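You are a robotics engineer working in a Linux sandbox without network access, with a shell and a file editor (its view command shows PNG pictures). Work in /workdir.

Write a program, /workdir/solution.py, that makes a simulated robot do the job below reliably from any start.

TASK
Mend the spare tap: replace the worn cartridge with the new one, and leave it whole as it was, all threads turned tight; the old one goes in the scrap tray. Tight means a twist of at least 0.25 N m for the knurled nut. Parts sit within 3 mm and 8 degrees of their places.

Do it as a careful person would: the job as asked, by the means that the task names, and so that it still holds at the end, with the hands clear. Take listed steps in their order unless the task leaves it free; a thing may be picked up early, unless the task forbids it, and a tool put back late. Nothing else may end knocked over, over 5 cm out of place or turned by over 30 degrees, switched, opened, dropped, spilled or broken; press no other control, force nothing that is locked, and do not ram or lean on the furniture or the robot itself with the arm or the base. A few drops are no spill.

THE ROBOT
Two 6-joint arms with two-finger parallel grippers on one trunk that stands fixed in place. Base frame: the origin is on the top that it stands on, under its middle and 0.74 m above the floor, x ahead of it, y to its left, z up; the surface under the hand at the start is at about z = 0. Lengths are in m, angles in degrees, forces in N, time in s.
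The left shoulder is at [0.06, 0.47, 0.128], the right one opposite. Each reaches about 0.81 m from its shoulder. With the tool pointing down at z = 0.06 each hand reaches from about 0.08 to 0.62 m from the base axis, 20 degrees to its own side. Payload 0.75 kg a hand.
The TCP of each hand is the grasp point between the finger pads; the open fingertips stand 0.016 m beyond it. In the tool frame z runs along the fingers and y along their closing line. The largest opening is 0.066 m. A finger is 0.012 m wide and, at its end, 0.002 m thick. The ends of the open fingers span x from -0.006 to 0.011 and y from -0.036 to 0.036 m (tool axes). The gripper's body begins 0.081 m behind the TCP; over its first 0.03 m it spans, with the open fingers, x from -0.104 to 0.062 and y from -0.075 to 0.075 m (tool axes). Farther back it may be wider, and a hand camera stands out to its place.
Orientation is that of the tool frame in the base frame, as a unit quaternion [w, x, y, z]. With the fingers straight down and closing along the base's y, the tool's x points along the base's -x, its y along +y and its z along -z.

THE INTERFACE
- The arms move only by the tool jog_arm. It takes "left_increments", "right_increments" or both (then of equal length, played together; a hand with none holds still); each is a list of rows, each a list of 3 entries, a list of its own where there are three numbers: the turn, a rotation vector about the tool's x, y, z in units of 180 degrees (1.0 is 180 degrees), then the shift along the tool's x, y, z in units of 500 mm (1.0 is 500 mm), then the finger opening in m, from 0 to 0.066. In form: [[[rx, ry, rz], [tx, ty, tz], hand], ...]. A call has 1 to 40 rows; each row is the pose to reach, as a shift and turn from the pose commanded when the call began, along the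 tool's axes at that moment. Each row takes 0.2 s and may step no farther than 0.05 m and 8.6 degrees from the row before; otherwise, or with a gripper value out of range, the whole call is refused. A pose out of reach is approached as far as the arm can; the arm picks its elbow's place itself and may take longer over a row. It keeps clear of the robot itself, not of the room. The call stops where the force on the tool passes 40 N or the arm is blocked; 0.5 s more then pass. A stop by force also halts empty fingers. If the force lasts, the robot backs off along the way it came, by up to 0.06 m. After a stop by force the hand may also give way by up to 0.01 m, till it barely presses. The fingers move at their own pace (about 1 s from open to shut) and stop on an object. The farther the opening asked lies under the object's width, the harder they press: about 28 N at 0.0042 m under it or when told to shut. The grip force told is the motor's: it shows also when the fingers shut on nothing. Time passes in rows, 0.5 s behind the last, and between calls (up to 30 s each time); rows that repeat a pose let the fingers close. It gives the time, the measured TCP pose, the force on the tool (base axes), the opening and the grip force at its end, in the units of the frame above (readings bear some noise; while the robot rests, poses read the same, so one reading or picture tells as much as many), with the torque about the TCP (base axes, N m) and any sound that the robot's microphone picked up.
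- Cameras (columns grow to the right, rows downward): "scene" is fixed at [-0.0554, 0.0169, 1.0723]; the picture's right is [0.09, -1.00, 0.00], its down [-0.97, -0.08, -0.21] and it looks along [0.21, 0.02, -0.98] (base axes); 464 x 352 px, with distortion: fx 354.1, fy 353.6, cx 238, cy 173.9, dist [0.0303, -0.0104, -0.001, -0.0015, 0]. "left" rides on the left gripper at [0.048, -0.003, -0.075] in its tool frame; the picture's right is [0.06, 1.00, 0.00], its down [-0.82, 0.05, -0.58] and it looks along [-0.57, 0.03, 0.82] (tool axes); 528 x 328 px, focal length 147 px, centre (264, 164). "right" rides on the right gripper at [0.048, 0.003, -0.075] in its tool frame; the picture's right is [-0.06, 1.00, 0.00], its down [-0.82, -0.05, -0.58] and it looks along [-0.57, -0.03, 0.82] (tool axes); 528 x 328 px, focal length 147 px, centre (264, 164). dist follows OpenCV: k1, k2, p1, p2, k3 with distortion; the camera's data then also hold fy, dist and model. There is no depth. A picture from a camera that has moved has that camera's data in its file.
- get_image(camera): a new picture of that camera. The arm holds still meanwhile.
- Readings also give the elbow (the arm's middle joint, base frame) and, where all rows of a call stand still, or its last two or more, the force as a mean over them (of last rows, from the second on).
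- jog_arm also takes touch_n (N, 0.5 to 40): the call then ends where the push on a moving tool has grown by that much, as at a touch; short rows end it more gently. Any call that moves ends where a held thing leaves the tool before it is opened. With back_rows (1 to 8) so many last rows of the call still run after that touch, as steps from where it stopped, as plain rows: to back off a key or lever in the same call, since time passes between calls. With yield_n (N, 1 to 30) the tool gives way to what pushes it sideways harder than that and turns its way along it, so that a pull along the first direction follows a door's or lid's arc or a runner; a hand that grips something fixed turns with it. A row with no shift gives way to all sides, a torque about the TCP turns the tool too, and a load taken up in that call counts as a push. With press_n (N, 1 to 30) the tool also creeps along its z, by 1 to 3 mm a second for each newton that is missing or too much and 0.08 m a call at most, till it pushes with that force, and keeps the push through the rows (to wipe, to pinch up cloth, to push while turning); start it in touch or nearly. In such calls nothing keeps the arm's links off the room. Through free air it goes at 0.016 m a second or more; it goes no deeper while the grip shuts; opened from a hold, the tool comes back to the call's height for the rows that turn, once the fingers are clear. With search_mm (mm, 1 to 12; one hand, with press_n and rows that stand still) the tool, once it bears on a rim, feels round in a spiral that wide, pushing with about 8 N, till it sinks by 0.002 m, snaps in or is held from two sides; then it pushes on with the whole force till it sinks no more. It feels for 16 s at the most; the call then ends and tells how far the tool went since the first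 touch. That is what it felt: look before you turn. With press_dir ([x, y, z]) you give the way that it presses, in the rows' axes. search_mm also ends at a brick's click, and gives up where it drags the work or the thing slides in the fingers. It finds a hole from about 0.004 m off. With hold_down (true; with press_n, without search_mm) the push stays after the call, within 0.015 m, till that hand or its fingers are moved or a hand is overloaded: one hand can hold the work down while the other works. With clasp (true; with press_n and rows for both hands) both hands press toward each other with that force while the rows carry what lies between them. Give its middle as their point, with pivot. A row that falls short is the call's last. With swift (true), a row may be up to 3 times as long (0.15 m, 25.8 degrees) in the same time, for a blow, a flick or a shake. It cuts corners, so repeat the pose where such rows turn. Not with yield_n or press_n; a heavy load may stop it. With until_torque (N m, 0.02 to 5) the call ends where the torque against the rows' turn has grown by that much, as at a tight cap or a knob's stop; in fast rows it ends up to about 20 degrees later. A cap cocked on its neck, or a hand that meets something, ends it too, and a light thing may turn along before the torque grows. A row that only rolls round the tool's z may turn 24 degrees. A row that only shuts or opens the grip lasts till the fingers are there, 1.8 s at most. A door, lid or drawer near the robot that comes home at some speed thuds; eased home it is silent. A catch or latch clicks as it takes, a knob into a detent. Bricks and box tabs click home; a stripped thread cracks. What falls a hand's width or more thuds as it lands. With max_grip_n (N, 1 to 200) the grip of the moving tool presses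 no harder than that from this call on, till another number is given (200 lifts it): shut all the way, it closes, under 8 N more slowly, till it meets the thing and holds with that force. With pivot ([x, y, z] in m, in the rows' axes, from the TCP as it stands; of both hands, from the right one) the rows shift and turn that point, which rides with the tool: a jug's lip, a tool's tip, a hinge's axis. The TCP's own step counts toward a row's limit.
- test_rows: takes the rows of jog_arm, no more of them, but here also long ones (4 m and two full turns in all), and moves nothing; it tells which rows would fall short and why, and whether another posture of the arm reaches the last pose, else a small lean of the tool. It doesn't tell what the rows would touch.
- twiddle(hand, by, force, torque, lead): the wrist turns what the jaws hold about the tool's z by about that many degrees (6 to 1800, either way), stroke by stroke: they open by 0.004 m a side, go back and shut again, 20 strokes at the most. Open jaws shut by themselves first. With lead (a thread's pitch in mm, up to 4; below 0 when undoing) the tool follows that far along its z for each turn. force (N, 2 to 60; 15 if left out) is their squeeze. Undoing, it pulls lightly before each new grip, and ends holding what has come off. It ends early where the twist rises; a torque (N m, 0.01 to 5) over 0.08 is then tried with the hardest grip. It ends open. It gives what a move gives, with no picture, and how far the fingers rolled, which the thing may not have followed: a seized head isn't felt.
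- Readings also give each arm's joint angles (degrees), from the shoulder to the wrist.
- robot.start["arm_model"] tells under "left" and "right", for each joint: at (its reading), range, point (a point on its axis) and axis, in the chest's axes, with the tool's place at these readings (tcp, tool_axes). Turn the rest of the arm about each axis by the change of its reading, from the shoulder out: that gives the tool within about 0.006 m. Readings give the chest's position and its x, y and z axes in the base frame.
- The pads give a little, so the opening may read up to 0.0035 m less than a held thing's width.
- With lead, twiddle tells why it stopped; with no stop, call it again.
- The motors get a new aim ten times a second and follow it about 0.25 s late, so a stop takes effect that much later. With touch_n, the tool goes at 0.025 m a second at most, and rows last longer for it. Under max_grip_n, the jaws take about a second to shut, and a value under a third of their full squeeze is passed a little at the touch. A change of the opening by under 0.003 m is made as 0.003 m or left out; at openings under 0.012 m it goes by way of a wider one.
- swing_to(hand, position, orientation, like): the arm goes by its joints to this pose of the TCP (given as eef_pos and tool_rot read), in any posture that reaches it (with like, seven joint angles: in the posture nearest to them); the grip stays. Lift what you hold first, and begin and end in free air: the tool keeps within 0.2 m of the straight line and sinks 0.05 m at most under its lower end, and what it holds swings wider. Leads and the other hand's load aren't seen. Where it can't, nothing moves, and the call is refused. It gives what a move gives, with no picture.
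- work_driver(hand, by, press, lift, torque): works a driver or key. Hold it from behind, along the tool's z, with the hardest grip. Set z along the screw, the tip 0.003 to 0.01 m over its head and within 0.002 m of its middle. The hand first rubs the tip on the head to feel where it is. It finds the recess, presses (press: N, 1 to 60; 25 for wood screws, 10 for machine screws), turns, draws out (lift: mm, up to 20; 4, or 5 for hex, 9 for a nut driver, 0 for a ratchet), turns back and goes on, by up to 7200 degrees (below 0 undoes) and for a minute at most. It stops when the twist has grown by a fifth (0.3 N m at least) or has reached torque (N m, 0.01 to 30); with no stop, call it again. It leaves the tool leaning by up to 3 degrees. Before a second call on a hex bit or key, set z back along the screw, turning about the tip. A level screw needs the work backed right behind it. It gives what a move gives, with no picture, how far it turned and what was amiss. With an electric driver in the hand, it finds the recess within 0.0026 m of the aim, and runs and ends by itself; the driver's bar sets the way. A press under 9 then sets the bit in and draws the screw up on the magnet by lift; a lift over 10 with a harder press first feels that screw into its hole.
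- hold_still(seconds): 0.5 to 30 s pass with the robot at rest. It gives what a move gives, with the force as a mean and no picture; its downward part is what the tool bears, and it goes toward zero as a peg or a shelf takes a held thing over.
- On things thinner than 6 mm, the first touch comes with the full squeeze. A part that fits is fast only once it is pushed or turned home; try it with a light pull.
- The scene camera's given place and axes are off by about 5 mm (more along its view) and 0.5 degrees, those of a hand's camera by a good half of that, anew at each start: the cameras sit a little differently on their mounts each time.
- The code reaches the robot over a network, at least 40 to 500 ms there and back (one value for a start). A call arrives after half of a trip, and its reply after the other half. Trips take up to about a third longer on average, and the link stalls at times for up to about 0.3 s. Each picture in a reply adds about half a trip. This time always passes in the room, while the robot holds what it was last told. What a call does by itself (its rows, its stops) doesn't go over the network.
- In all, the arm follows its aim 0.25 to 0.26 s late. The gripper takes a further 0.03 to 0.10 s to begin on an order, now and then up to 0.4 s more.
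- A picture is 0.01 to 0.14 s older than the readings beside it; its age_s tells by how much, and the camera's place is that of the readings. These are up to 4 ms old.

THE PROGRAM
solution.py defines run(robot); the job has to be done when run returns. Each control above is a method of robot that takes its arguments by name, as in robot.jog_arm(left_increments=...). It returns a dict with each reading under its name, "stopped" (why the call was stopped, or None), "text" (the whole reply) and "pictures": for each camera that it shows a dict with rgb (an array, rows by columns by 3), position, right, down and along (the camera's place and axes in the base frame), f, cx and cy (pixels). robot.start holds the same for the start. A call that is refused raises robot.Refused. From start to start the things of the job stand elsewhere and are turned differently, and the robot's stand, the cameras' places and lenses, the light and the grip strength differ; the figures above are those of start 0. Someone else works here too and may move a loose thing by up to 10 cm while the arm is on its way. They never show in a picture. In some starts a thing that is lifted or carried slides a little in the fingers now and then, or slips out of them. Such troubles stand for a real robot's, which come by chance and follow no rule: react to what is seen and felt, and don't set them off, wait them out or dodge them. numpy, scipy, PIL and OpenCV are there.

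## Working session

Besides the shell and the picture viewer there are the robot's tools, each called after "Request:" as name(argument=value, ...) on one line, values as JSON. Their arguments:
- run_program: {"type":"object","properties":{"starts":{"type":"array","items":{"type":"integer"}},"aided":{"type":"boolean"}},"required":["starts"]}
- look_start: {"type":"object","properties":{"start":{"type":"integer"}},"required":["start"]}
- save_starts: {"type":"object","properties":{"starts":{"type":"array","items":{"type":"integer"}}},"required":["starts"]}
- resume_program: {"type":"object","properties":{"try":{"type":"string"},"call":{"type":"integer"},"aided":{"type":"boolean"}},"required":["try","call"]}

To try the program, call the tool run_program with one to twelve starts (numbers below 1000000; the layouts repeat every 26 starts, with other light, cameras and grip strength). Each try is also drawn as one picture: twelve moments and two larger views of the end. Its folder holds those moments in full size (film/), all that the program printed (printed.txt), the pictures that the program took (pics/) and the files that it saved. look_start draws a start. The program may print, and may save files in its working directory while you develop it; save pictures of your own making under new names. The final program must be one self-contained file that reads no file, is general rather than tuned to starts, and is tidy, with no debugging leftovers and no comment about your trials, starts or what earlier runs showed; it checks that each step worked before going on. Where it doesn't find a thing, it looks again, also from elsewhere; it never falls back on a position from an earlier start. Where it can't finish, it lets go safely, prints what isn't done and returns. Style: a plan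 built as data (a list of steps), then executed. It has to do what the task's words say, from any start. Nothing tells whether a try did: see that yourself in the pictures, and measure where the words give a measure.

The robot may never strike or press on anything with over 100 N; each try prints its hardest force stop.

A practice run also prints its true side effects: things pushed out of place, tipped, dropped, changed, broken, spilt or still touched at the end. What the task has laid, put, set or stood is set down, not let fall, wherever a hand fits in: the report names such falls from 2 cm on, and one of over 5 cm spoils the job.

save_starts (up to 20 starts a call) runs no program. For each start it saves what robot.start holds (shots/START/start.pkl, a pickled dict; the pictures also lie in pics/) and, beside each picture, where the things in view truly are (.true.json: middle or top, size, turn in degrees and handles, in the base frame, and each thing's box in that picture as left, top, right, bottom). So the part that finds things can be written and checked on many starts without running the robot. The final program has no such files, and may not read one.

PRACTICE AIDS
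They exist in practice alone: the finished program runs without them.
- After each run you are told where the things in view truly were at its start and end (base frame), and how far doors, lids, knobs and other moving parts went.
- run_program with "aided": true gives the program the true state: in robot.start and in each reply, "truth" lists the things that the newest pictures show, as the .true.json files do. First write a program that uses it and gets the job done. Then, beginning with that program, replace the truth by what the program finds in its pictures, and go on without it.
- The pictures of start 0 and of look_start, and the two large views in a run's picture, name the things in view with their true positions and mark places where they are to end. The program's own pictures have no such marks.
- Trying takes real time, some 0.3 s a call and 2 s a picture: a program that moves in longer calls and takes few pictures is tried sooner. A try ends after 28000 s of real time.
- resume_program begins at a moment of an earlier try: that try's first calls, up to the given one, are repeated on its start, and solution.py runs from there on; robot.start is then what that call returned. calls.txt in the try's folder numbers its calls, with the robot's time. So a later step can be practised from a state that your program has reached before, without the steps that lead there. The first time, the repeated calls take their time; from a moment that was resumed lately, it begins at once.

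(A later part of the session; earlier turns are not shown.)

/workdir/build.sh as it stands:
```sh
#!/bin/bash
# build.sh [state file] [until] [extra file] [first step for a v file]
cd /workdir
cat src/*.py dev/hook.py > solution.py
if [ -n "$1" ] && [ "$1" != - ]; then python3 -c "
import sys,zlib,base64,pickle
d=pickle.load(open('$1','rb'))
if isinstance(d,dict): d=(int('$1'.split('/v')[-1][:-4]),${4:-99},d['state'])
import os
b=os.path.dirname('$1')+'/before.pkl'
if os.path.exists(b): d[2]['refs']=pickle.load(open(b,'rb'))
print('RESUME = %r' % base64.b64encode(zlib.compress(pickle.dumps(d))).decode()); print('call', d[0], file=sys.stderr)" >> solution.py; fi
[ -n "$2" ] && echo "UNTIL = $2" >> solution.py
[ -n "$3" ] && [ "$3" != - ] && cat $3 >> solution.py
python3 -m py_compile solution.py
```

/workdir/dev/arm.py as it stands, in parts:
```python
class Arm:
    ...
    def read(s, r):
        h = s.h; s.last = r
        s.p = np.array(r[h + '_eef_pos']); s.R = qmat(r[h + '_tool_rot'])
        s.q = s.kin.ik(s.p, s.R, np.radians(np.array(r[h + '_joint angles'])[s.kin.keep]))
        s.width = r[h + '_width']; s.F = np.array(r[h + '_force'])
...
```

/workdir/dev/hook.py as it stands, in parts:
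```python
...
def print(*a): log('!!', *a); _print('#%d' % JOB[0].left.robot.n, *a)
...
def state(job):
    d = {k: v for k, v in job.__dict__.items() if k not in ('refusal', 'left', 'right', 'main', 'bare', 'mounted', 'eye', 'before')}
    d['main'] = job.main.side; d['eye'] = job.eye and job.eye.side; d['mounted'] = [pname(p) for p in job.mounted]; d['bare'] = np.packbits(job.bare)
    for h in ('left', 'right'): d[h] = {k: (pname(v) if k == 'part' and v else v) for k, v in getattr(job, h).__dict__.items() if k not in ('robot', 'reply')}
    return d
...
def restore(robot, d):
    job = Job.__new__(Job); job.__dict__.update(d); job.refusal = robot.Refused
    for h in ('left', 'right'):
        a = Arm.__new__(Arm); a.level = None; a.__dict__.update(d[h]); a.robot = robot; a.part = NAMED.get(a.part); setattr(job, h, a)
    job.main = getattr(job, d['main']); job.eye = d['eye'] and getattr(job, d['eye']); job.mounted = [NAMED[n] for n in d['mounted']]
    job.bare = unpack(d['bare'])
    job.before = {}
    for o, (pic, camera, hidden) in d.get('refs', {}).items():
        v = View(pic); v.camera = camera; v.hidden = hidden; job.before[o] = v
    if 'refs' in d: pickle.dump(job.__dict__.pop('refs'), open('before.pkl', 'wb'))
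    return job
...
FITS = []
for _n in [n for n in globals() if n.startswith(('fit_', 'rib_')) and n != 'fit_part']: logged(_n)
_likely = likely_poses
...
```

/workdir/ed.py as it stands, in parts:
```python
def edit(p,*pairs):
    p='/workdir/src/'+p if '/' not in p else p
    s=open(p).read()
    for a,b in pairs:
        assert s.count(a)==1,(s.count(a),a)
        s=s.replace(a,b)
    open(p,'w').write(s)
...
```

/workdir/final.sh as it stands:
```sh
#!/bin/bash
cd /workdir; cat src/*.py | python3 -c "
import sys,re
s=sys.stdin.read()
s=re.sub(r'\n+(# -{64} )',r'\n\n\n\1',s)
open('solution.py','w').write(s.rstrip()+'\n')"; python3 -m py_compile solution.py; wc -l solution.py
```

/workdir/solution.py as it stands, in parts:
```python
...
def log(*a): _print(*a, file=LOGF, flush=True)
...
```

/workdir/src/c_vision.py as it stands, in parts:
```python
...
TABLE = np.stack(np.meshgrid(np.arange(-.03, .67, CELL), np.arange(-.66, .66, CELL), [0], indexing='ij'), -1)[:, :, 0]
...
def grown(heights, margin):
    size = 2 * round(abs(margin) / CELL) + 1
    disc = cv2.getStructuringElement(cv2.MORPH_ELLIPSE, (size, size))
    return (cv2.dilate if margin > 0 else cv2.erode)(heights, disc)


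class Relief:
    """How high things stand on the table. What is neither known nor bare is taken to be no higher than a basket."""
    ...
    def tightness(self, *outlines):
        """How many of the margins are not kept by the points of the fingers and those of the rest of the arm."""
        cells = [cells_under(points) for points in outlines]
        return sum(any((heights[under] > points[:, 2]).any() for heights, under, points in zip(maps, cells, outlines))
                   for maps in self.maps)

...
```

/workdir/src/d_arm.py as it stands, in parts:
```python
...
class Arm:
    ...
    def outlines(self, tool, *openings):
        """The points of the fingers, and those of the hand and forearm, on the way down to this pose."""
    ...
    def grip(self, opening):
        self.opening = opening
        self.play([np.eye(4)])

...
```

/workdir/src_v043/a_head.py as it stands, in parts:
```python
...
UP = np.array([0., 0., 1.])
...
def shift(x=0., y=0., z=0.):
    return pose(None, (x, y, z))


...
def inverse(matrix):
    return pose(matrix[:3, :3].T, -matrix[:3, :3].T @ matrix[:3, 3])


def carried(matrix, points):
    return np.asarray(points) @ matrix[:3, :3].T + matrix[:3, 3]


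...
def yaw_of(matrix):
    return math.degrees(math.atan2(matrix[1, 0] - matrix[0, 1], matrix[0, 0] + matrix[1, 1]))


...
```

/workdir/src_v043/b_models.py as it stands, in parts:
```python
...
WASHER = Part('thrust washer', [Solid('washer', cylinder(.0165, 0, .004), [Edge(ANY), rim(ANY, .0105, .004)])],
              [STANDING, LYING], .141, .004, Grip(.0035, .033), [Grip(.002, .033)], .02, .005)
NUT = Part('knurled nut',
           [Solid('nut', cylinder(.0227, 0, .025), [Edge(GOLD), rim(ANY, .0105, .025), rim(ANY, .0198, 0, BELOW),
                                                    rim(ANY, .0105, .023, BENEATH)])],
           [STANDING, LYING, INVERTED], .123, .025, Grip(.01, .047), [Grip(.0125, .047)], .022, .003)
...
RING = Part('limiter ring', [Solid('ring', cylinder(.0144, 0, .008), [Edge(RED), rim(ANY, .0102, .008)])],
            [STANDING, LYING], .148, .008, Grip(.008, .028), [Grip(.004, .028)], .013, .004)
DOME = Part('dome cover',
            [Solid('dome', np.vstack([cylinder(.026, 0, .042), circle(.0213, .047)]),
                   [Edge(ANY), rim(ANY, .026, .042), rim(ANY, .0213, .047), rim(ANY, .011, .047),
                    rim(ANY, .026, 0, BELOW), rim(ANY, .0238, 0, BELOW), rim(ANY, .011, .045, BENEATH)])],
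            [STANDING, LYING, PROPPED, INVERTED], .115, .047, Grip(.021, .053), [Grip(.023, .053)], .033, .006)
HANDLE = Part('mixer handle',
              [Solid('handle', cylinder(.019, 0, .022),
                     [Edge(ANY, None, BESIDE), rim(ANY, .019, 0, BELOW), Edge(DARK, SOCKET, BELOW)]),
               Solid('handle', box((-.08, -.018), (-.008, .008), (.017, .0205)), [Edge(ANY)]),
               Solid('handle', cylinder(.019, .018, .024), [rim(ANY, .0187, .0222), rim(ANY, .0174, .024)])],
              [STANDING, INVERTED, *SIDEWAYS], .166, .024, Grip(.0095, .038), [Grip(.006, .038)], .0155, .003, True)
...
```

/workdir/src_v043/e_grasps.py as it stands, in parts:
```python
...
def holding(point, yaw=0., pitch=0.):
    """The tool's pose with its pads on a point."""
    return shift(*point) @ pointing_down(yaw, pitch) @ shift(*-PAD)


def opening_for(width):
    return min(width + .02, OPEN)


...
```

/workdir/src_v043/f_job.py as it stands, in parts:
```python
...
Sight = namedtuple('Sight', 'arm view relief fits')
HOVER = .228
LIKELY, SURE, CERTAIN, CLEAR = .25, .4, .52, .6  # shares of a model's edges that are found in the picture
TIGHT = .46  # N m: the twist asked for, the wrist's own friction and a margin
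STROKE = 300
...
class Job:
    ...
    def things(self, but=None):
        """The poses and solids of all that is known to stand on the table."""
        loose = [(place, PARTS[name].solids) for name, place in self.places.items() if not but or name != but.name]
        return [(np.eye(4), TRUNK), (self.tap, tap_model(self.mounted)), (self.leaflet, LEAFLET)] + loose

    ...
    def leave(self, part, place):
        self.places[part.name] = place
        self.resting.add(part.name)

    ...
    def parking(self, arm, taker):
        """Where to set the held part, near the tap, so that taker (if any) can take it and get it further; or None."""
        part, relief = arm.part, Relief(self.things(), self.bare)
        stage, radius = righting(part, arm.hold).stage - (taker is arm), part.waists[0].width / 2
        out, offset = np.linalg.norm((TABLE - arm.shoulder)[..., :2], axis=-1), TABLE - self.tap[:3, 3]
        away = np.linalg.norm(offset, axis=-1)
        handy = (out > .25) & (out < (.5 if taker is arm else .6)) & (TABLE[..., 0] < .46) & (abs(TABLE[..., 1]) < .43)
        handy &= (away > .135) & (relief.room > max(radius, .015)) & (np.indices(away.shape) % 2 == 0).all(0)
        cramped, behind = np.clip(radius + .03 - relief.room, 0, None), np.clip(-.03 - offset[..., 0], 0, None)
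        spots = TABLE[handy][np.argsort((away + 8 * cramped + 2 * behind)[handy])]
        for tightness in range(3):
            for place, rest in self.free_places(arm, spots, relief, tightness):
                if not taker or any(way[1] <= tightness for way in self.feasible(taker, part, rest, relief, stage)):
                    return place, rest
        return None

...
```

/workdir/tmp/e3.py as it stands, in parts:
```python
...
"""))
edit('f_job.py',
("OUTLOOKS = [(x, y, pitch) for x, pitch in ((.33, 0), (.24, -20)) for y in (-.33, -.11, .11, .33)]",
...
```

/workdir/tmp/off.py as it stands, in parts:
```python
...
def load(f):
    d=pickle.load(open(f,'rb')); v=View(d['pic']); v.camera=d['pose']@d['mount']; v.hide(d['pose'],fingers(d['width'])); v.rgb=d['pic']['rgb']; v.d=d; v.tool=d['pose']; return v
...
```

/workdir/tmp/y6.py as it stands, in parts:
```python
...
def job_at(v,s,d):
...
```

View /workdir/tmp/a.png

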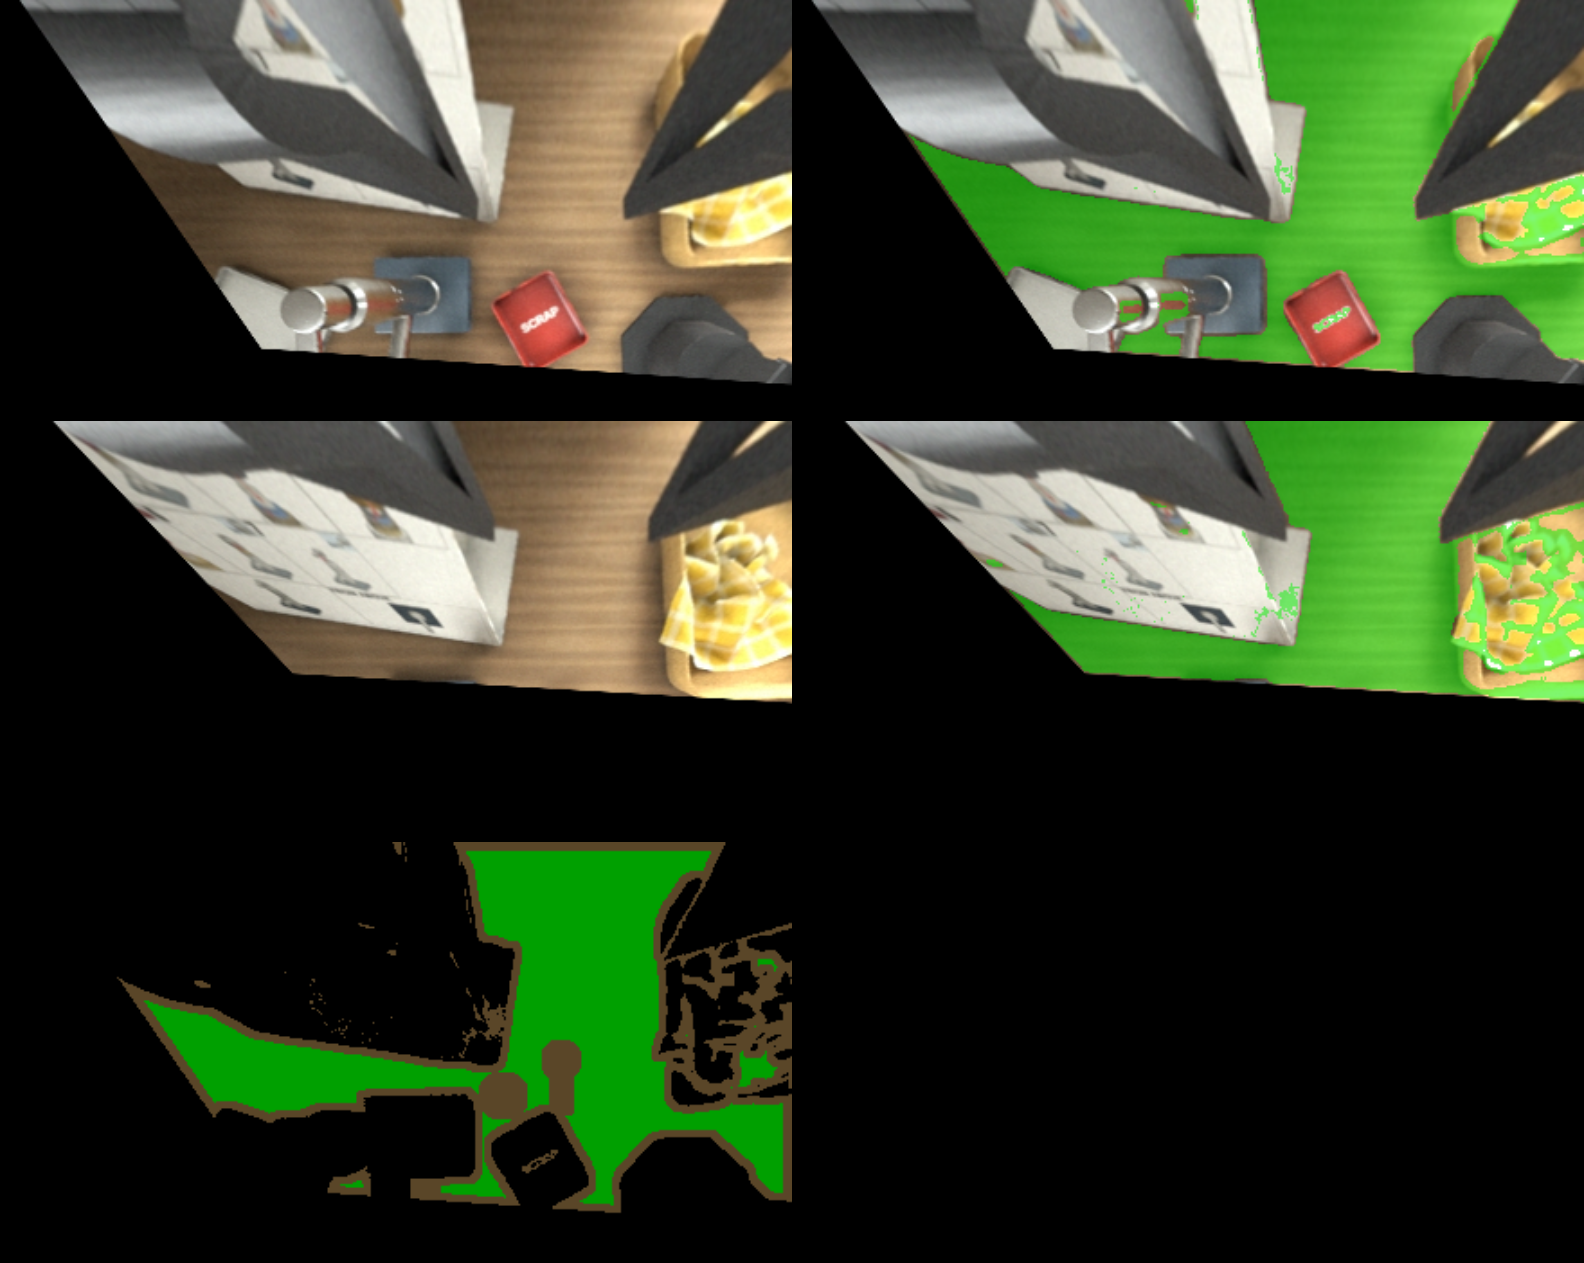

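```bash
cd /workdir && export OMP_NUM_THREADS=1 OPENBLAS_NUM_THREADS=1 && grep -n "^def grown" -A8 src/*.py && cat > tmp/e1.py <<'E'
from ed import *
edit('f_job.py',
("""        part, relief = arm.part, Relief(self.things(), self.bare)
        stage,""","""        rims = grown(np.float32(~self.bare & (abs(TABLE[..., 1]) > .4)), OVERHANG) > 0
        part, relief = arm.part, Relief(self.things(), self.bare & ~rims)
        stage,"""),
("""HOVER = .228
""","""HOVER = .228
OVERHANG = .03  # how far the rim of a basket beside the work may stand out over its foot
"""))
E
python3 -c "exec(open('tmp/e1.py').read())"; cat > tmp/h9.py <<'E'
__name__='lib'; exec(open('/workdir/tmp/y6.py').read())
L={}
for d in sorted(glob.glob('/workdir/runs/03[7-9]_*/')+glob.glob('/workdir/runs/04[124]_*/')):
    if os.path.exists(d+'s04.pkl') and os.path.exists(d+'before.pkl'): L[int(d.split('start')[1][:-1])%26]=d
for k in sorted(L):
    d=L[k]; s=int(d.split('start')[1][:-1]); line=''
    for OVERHANG in .001,.03:
        v=type('V',(),{'d':{'state':pickle.load(open(d+'s04.pkl','rb'))[2]}})
        if 'resting' not in v.d['state']: v.d['state']['resting']=set()
        job=job_at(v,s,d); arm=job.main; out=[]
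        for part in HANDLE,DOME,RING,NUT,WASHER:
            tool=holding(carried(job.tap@shift(z=part.seat),UP*part.grip.height),yaw_of(job.tap))
            arm.part,arm.hold,arm.span=part,inverse(tool)@job.tap@shift(z=part.seat),part.grip.width; job.mounted.pop()
            r=job.parking(arm,arm)
            if r:
                rel=Relief(job.things(),job.bare); t=rel.tightness(*arm.outlines(r[0]@inverse(arm.hold),opening_for(arm.span))); job.leave(part,r[1])
            out.append('%3.0f,%4.0f%s'%(*r[0][:2,3]*1000,'!'*t) if r else 'NONE')
        line+=' '.join(out)+'  |  '
    print(k,s,line,flush=True)
E
sed -i 's/^L={}/import os; L={}/' tmp/h9.py; time timeout 250 python3 tmp/h9.py
```

```text
src/c_vision.py:243:def grown(heights, margin):
src/c_vision.py-244-    size = 2 * round(abs(margin) / CELL) + 1
src/c_vision.py-245-    disc = cv2.getStructuringElement(cv2.MORPH_ELLIPSE, (size, size))
src/c_vision.py-246-    return (cv2.dilate if margin > 0 else cv2.erode)(heights, disc)
src/c_vision.py-247-
src/c_vision.py-248-
src/c_vision.py-249-class Relief:
src/c_vision.py-250-    """How high things stand on the table. What is neither known nor bare is taken to be no higher than a basket."""
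src/c_vision.py-251-    MARGINS = .015, .006, 0, -.009
0 156 294,-186 258,-258 330,-240 384,-282 312,-312  |  294,-186 258,-258 330,-240 384,-282 312,-312  |  
1 157 324,-324 294,-210 372,-366 306,-402 438,-366  |  324,-324 294,-210 372,-366 426,-366 300,-396  |  
2 158 270, 138 276, 216 288, 288 348, 324 294, 372  |  270, 138 276, 216 288, 288 348, 324 294, 372  |  
3 159 300,-246 276,-156 132,-102 264,-318 342,-300  |  300,-246 276,-156 132,-102 264,-318 342,-300  |  
4 108 354, 288 312, 354 408, 324 378, 402 444, 384  |  354, 288 312, 354 408, 324 378, 402 318, 426  |  
5 109 360, 312 282, 168 288, 240 300, 384 420, 348  |  360, 312 282, 168 288, 240 300, 384 420, 348  |  
6 110 342,-246 282,-114 252,-306 414,-264 312,-318  |  342,-246 282,-114 252,-306 414,-264 312,-318  |  
7 111 276,-132 252,-204 312,-246 252,-288 378,-270  |  276,-132 252,-204 312,-246 252,-288 378,-270  |  
8 112 282, 138 276, 216 282, 288 348, 312 282, 354  |  282, 138 276, 216 282, 288 348, 312 282, 354  |  
9 113 336,-282 288,-180 276,-342 402,-318 336,-354  |  336,-282 288,-180 276,-342 402,-318 342,-354  |  
10 114 324,-228 294,-162 264,-288 384,-270 324,-312  |  324,-228 294,-162 264,-288 384,-270 324,-312  |  
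11 167 306,-234 240,-174 252,-294 324,-306 390,-282  |  306,-234 240,-174 252,-294 324,-306 390,-282  |  
12 168 294,-234 300, -96 288,-336 348,-372 270, -18  |  294,-234 300, -96 288,-336 348,-372 270, -18  |  
13 143 306,-180 288,-258 354,-288 288,-342 408,-318  |  306,-180 288,-258 354,-288 288,-342 408,-318  |  
14 144 300,-240 264,-180 246,-300 360,-282 306,-330  |  300,-240 264,-180 246,-300 360,-282 306,-330  |  
15 145 318,-348 270,-204 120,-174 390,-366 324,-414  |  318,-348 270,-204 120,-174 390,-366 324,-414  |  
16 146 342, 294 282, 150 408, 300 288, 366 360, 360  |  342, 294 282, 150 408, 300 288, 366 360, 360  |  
17 147 288,-240 246,-174 246,-300 348,-282 300,-336  |  288,-240 246,-174 246,-300 348,-282 300,-336  |  
18 148 246,-162 264,-276 318,-324 372,-366 300,-396  |  246,-162 264,-276 318,-324 372,-366 300,-396  |  
19 149 264,-252 288,-324 360,-342 306,-402 378,-402  |  264,-252 288,-324 360,-342 306,-402 378,-402  |  
20 150 294,-162 270,-234 330,-276 270,-318 372,-324  |  294,-162 270,-234 330,-276 270,-318 372,-324  |  
21 151 330, 294 408, 306 282, 354 354, 366 426, 378  |  330, 294 408, 306 282, 354 354, 366 456, 360  |  
22 152 270,-168 264,-246 312,-300 366,-342 264,-324  |  270,-168 264,-246 312,-300 114,-120 264,-324  |  
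23 153 348, 288 426, 294 300, 348 372, 360 318, 408  |  348, 288 426, 294 300, 348 372, 360 318, 408  |  
24 154 306,-234 258,-174 360,-270 258,-306 426,-276  |  306,-234 258,-174 360,-270 258,-306 426,-276  |  
25 155 300,-240 252,-306 252,-180 360,-282 312,-348  |  300,-240 252,-306 252,-180 360,-282 432,-294  |  
real	0m31.175s
user	0m29.592s
sys	0m0.323s
```

```bash
cd /workdir && awk 'length>120' src/*.py; ./build.sh - 7 && echo built
```

```text
built
```

Request:
run_program(starts=[168], aided=true)

```text
start 168: the program crashed; ended at 0 s after 0 calls; force stops 0; side effects: none; picture: runs/045_start168/film.png
truly, at the start (base frame, m): spare tap middle [0.142, -0.124, 0.067], turned -92.0 degrees; new cartridge middle [0.094, 0.108, 0.041], turned -105.0 degrees; mixer handle middle [0.141, -0.124, 0.177], turned -92.0 degrees; dome cover middle [0.172, -0.126, 0.139], turned -92.0 degrees; scrap tray top [0.174, -0.319, 0.004], turned -100.0 degrees; scrap tray middle [0.174, -0.319, 0.013], turned -100.0 degrees; leaflet middle [0.457, -0.089, 0.133], turned -92.0 degrees; napkin middle [0.373, -0.633, 0.027], its own corners [[0.411, -0.631, 0.006], [0.45, -0.694, 0.025], [0.287, -0.762, 0.007], [0.294, -0.514, 0.044]], 36% lying open; linen basket middle [0.37, -0.655, 0.033], turned -90.0 degrees
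truly, at the end (base frame, m): spare tap middle [0.142, -0.124, 0.067], turned -92.0 degrees; new cartridge middle [0.094, 0.108, 0.041], turned -105.0 degrees; mixer handle middle [0.141, -0.124, 0.177], turned -92.0 degrees; dome cover middle [0.172, -0.126, 0.139], turned -92.0 degrees; scrap tray top [0.174, -0.319, 0.004], turned -100.0 degrees; scrap tray middle [0.174, -0.319, 0.013], turned -100.0 degrees; leaflet middle [0.457, -0.089, 0.133], turned -92.0 degrees; napkin middle [0.373, -0.633, 0.027], its own corners [[0.411, -0.631, 0.006], [0.45, -0.694, 0.025], [0.287, -0.762, 0.007], [0.294, -0.514, 0.044]], 36% lying open; linen basket middle [0.37, -0.655, 0.033], turned -90.0 degrees
Traceback (most recent call last):
  File "solution.py", line 1934, in run
    robot = Spy(robot); job = Job(robot)
                              ~~~^^^^^^^
  File "solution.py", line 1088, in __init__
    self.left, self.right = Arm(robot, 'left'), Arm(robot, 'right')
                            ~~~^^^^^^^^^^^^^^^
  File "solution.py", line 762, in __init__
    self.find_mount(view)
    ~~~~~~~~~~~~~~~^^^^^^
  File "solution.py", line 766, in find_mount
    support, place = fit_fingers(view, self.width)
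                     ~~~~~~~~~~~^^^^^^^^^^^^^^^^^^
  File "solution.py", line 1904, in g
    FITS.append((LAST['arm'].robot.n, name, P, r.support, [x.name for x in a if isinstance(x, Part)])); pickle.dump(FITS, open('fits.pkl', 'wb'))
                 ~~~~^^^^^^^
KeyError: 'arm'
```

```bash
cd /workdir && sed -i "s/and n != 'fit_part'\]/and n not in ('fit_part', 'fit_fingers')]/" dev/hook.py && ./build.sh - 7 && echo built
```

```text
built
```

Request:
run_program(starts=[168], aided=true)

```text
start 168: the program ran to its end; ended at 0 s after 0 calls; force stops 0; side effects: none; picture: runs/046_start168/film.png
truly, at the start (base frame, m): spare tap middle [0.142, -0.124, 0.067], turned -92.0 degrees; new cartridge middle [0.094, 0.108, 0.041], turned -105.0 degrees; mixer handle middle [0.141, -0.124, 0.177], turned -92.0 degrees; dome cover middle [0.172, -0.126, 0.139], turned -92.0 degrees; scrap tray top [0.174, -0.319, 0.004], turned -100.0 degrees; scrap tray middle [0.174, -0.319, 0.013], turned -100.0 degrees; leaflet middle [0.457, -0.089, 0.133], turned -92.0 degrees; napkin middle [0.373, -0.633, 0.027], its own corners [[0.411, -0.631, 0.006], [0.45, -0.694, 0.025], [0.287, -0.762, 0.007], [0.294, -0.514, 0.044]], 36% lying open; linen basket middle [0.37, -0.655, 0.033], turned -90.0 degrees
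truly, at the end (base frame, m): spare tap middle [0.142, -0.124, 0.067], turned -92.0 degrees; new cartridge middle [0.094, 0.108, 0.041], turned -105.0 degrees; mixer handle middle [0.141, -0.124, 0.177], turned -92.0 degrees; dome cover middle [0.172, -0.126, 0.139], turned -92.0 degrees; scrap tray top [0.174, -0.319, 0.004], turned -100.0 degrees; scrap tray middle [0.174, -0.319, 0.013], turned -100.0 degrees; leaflet middle [0.457, -0.089, 0.133], turned -92.0 degrees; napkin middle [0.373, -0.633, 0.027], its own corners [[0.411, -0.631, 0.006], [0.45, -0.694, 0.025], [0.287, -0.762, 0.007], [0.294, -0.514, 0.044]], 36% lying open; linen basket middle [0.37, -0.655, 0.033], turned -90.0 degrees
Traceback (most recent call last):
  File "solution.py", line 1938, in run
    log('== step %d at call %d: %s' % (number, robot.n, step.words)); pickle.dump((robot.n, number, state(job)), open('s%02d.pkl' % number, 'wb'))
                                                                      ~~~~~~~~~~~^^^^^^^^^^^^^^^^^^^^^^^^^^^^^^^^^^^^^^^^^^^^^^^^^^^^^^^^^^^^^^^^^
_pickle.PicklingError: Can't pickle <class '<run_path>.Fit'>: import of module '<run_path>' failed

END 0 clock 0
```

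```bash
cd /workdir && python3 - <<'E'
s=open('dev/hook.py').read()
s=s.replace("if k not in ('robot', 'reply')}","if k not in ('robot', 'reply', 'mounts')}").replace("a.level = None; a.__dict__","a.level = None; a.mounts = [0] * 6; a.__dict__")
open('dev/hook.py','w').write(s)
E
./build.sh - 7 && echo built
```

```text
built
```

Request:
run_program(starts=[168], aided=true)

```text
start 168: the program ran to its end; ended at 212 s after 205 calls; force stops 0; side effects: none; picture: runs/047_start168/film.png
truly, at the start (base frame, m): spare tap middle [0.142, -0.124, 0.067], turned -92.0 degrees; new cartridge middle [0.094, 0.108, 0.041], turned -105.0 degrees; mixer handle middle [0.141, -0.124, 0.177], turned -92.0 degrees; dome cover middle [0.172, -0.126, 0.139], turned -92.0 degrees; scrap tray top [0.174, -0.319, 0.004], turned -100.0 degrees; scrap tray middle [0.174, -0.319, 0.013], turned -100.0 degrees; leaflet middle [0.457, -0.089, 0.133], turned -92.0 degrees; napkin middle [0.373, -0.633, 0.027], its own corners [[0.411, -0.631, 0.006], [0.45, -0.694, 0.025], [0.287, -0.762, 0.007], [0.294, -0.514, 0.044]], 36% lying open; linen basket middle [0.37, -0.655, 0.033], turned -90.0 degrees
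truly, at the end (base frame, m): spare tap middle [0.142, -0.124, 0.067], turned -92.0 degrees; new cartridge middle [0.094, 0.108, 0.041], turned -105.0 degrees; limiter ring middle [0.29, -0.067, 0.004], turned -85.0 degrees; mixer handle middle [0.3, -0.373, 0.012], turned -84.0 degrees; knurled nut middle [0.172, -0.126, 0.135], turned -92.0 degrees; dome cover middle [0.283, -0.225, 0.024], turned -85.0 degrees; worn cartridge middle [0.171, -0.126, 0.144], turned -92.0 degrees; scrap tray top [0.174, -0.319, 0.004], turned -100.0 degrees; leaflet middle [0.457, -0.089, 0.133], turned -92.0 degrees; parts tray middle [0.154, 0.154, 0.006], turned -105.0 degrees; scrap tray middle [0.174, -0.319, 0.013], turned -100.0 degrees
END 205 clock 212
```

```bash
cd /workdir && grep "fit_tap" runs/047_start168/log.txt | tail -3 | cut -c1-90; ./final.sh && cp -r src src_v048 && cp solution.py solution_048.py && grep -c "truth\|log(\|open(\|pickle" solution.py; awk 'length>120' solution.py
```

```text
     fit_tap 0.72 [ 165.7 -125.5    3.2] yaw -5.6 lean [0.1 0.0] top [ 165.6 -125.3  153.2
     fit_tap 0.79 [ 165.7 -125.0   -1.0] yaw -5.1 lean [-0.1  0.0] top [ 165.6 -125.1  149
     fit_tap 0.78 [ 165.9 -125.4    1.8] yaw -4.9 lean [0.3 0.5] top [ 164.7 -124.6  151.8
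1837 solution.py
0
```

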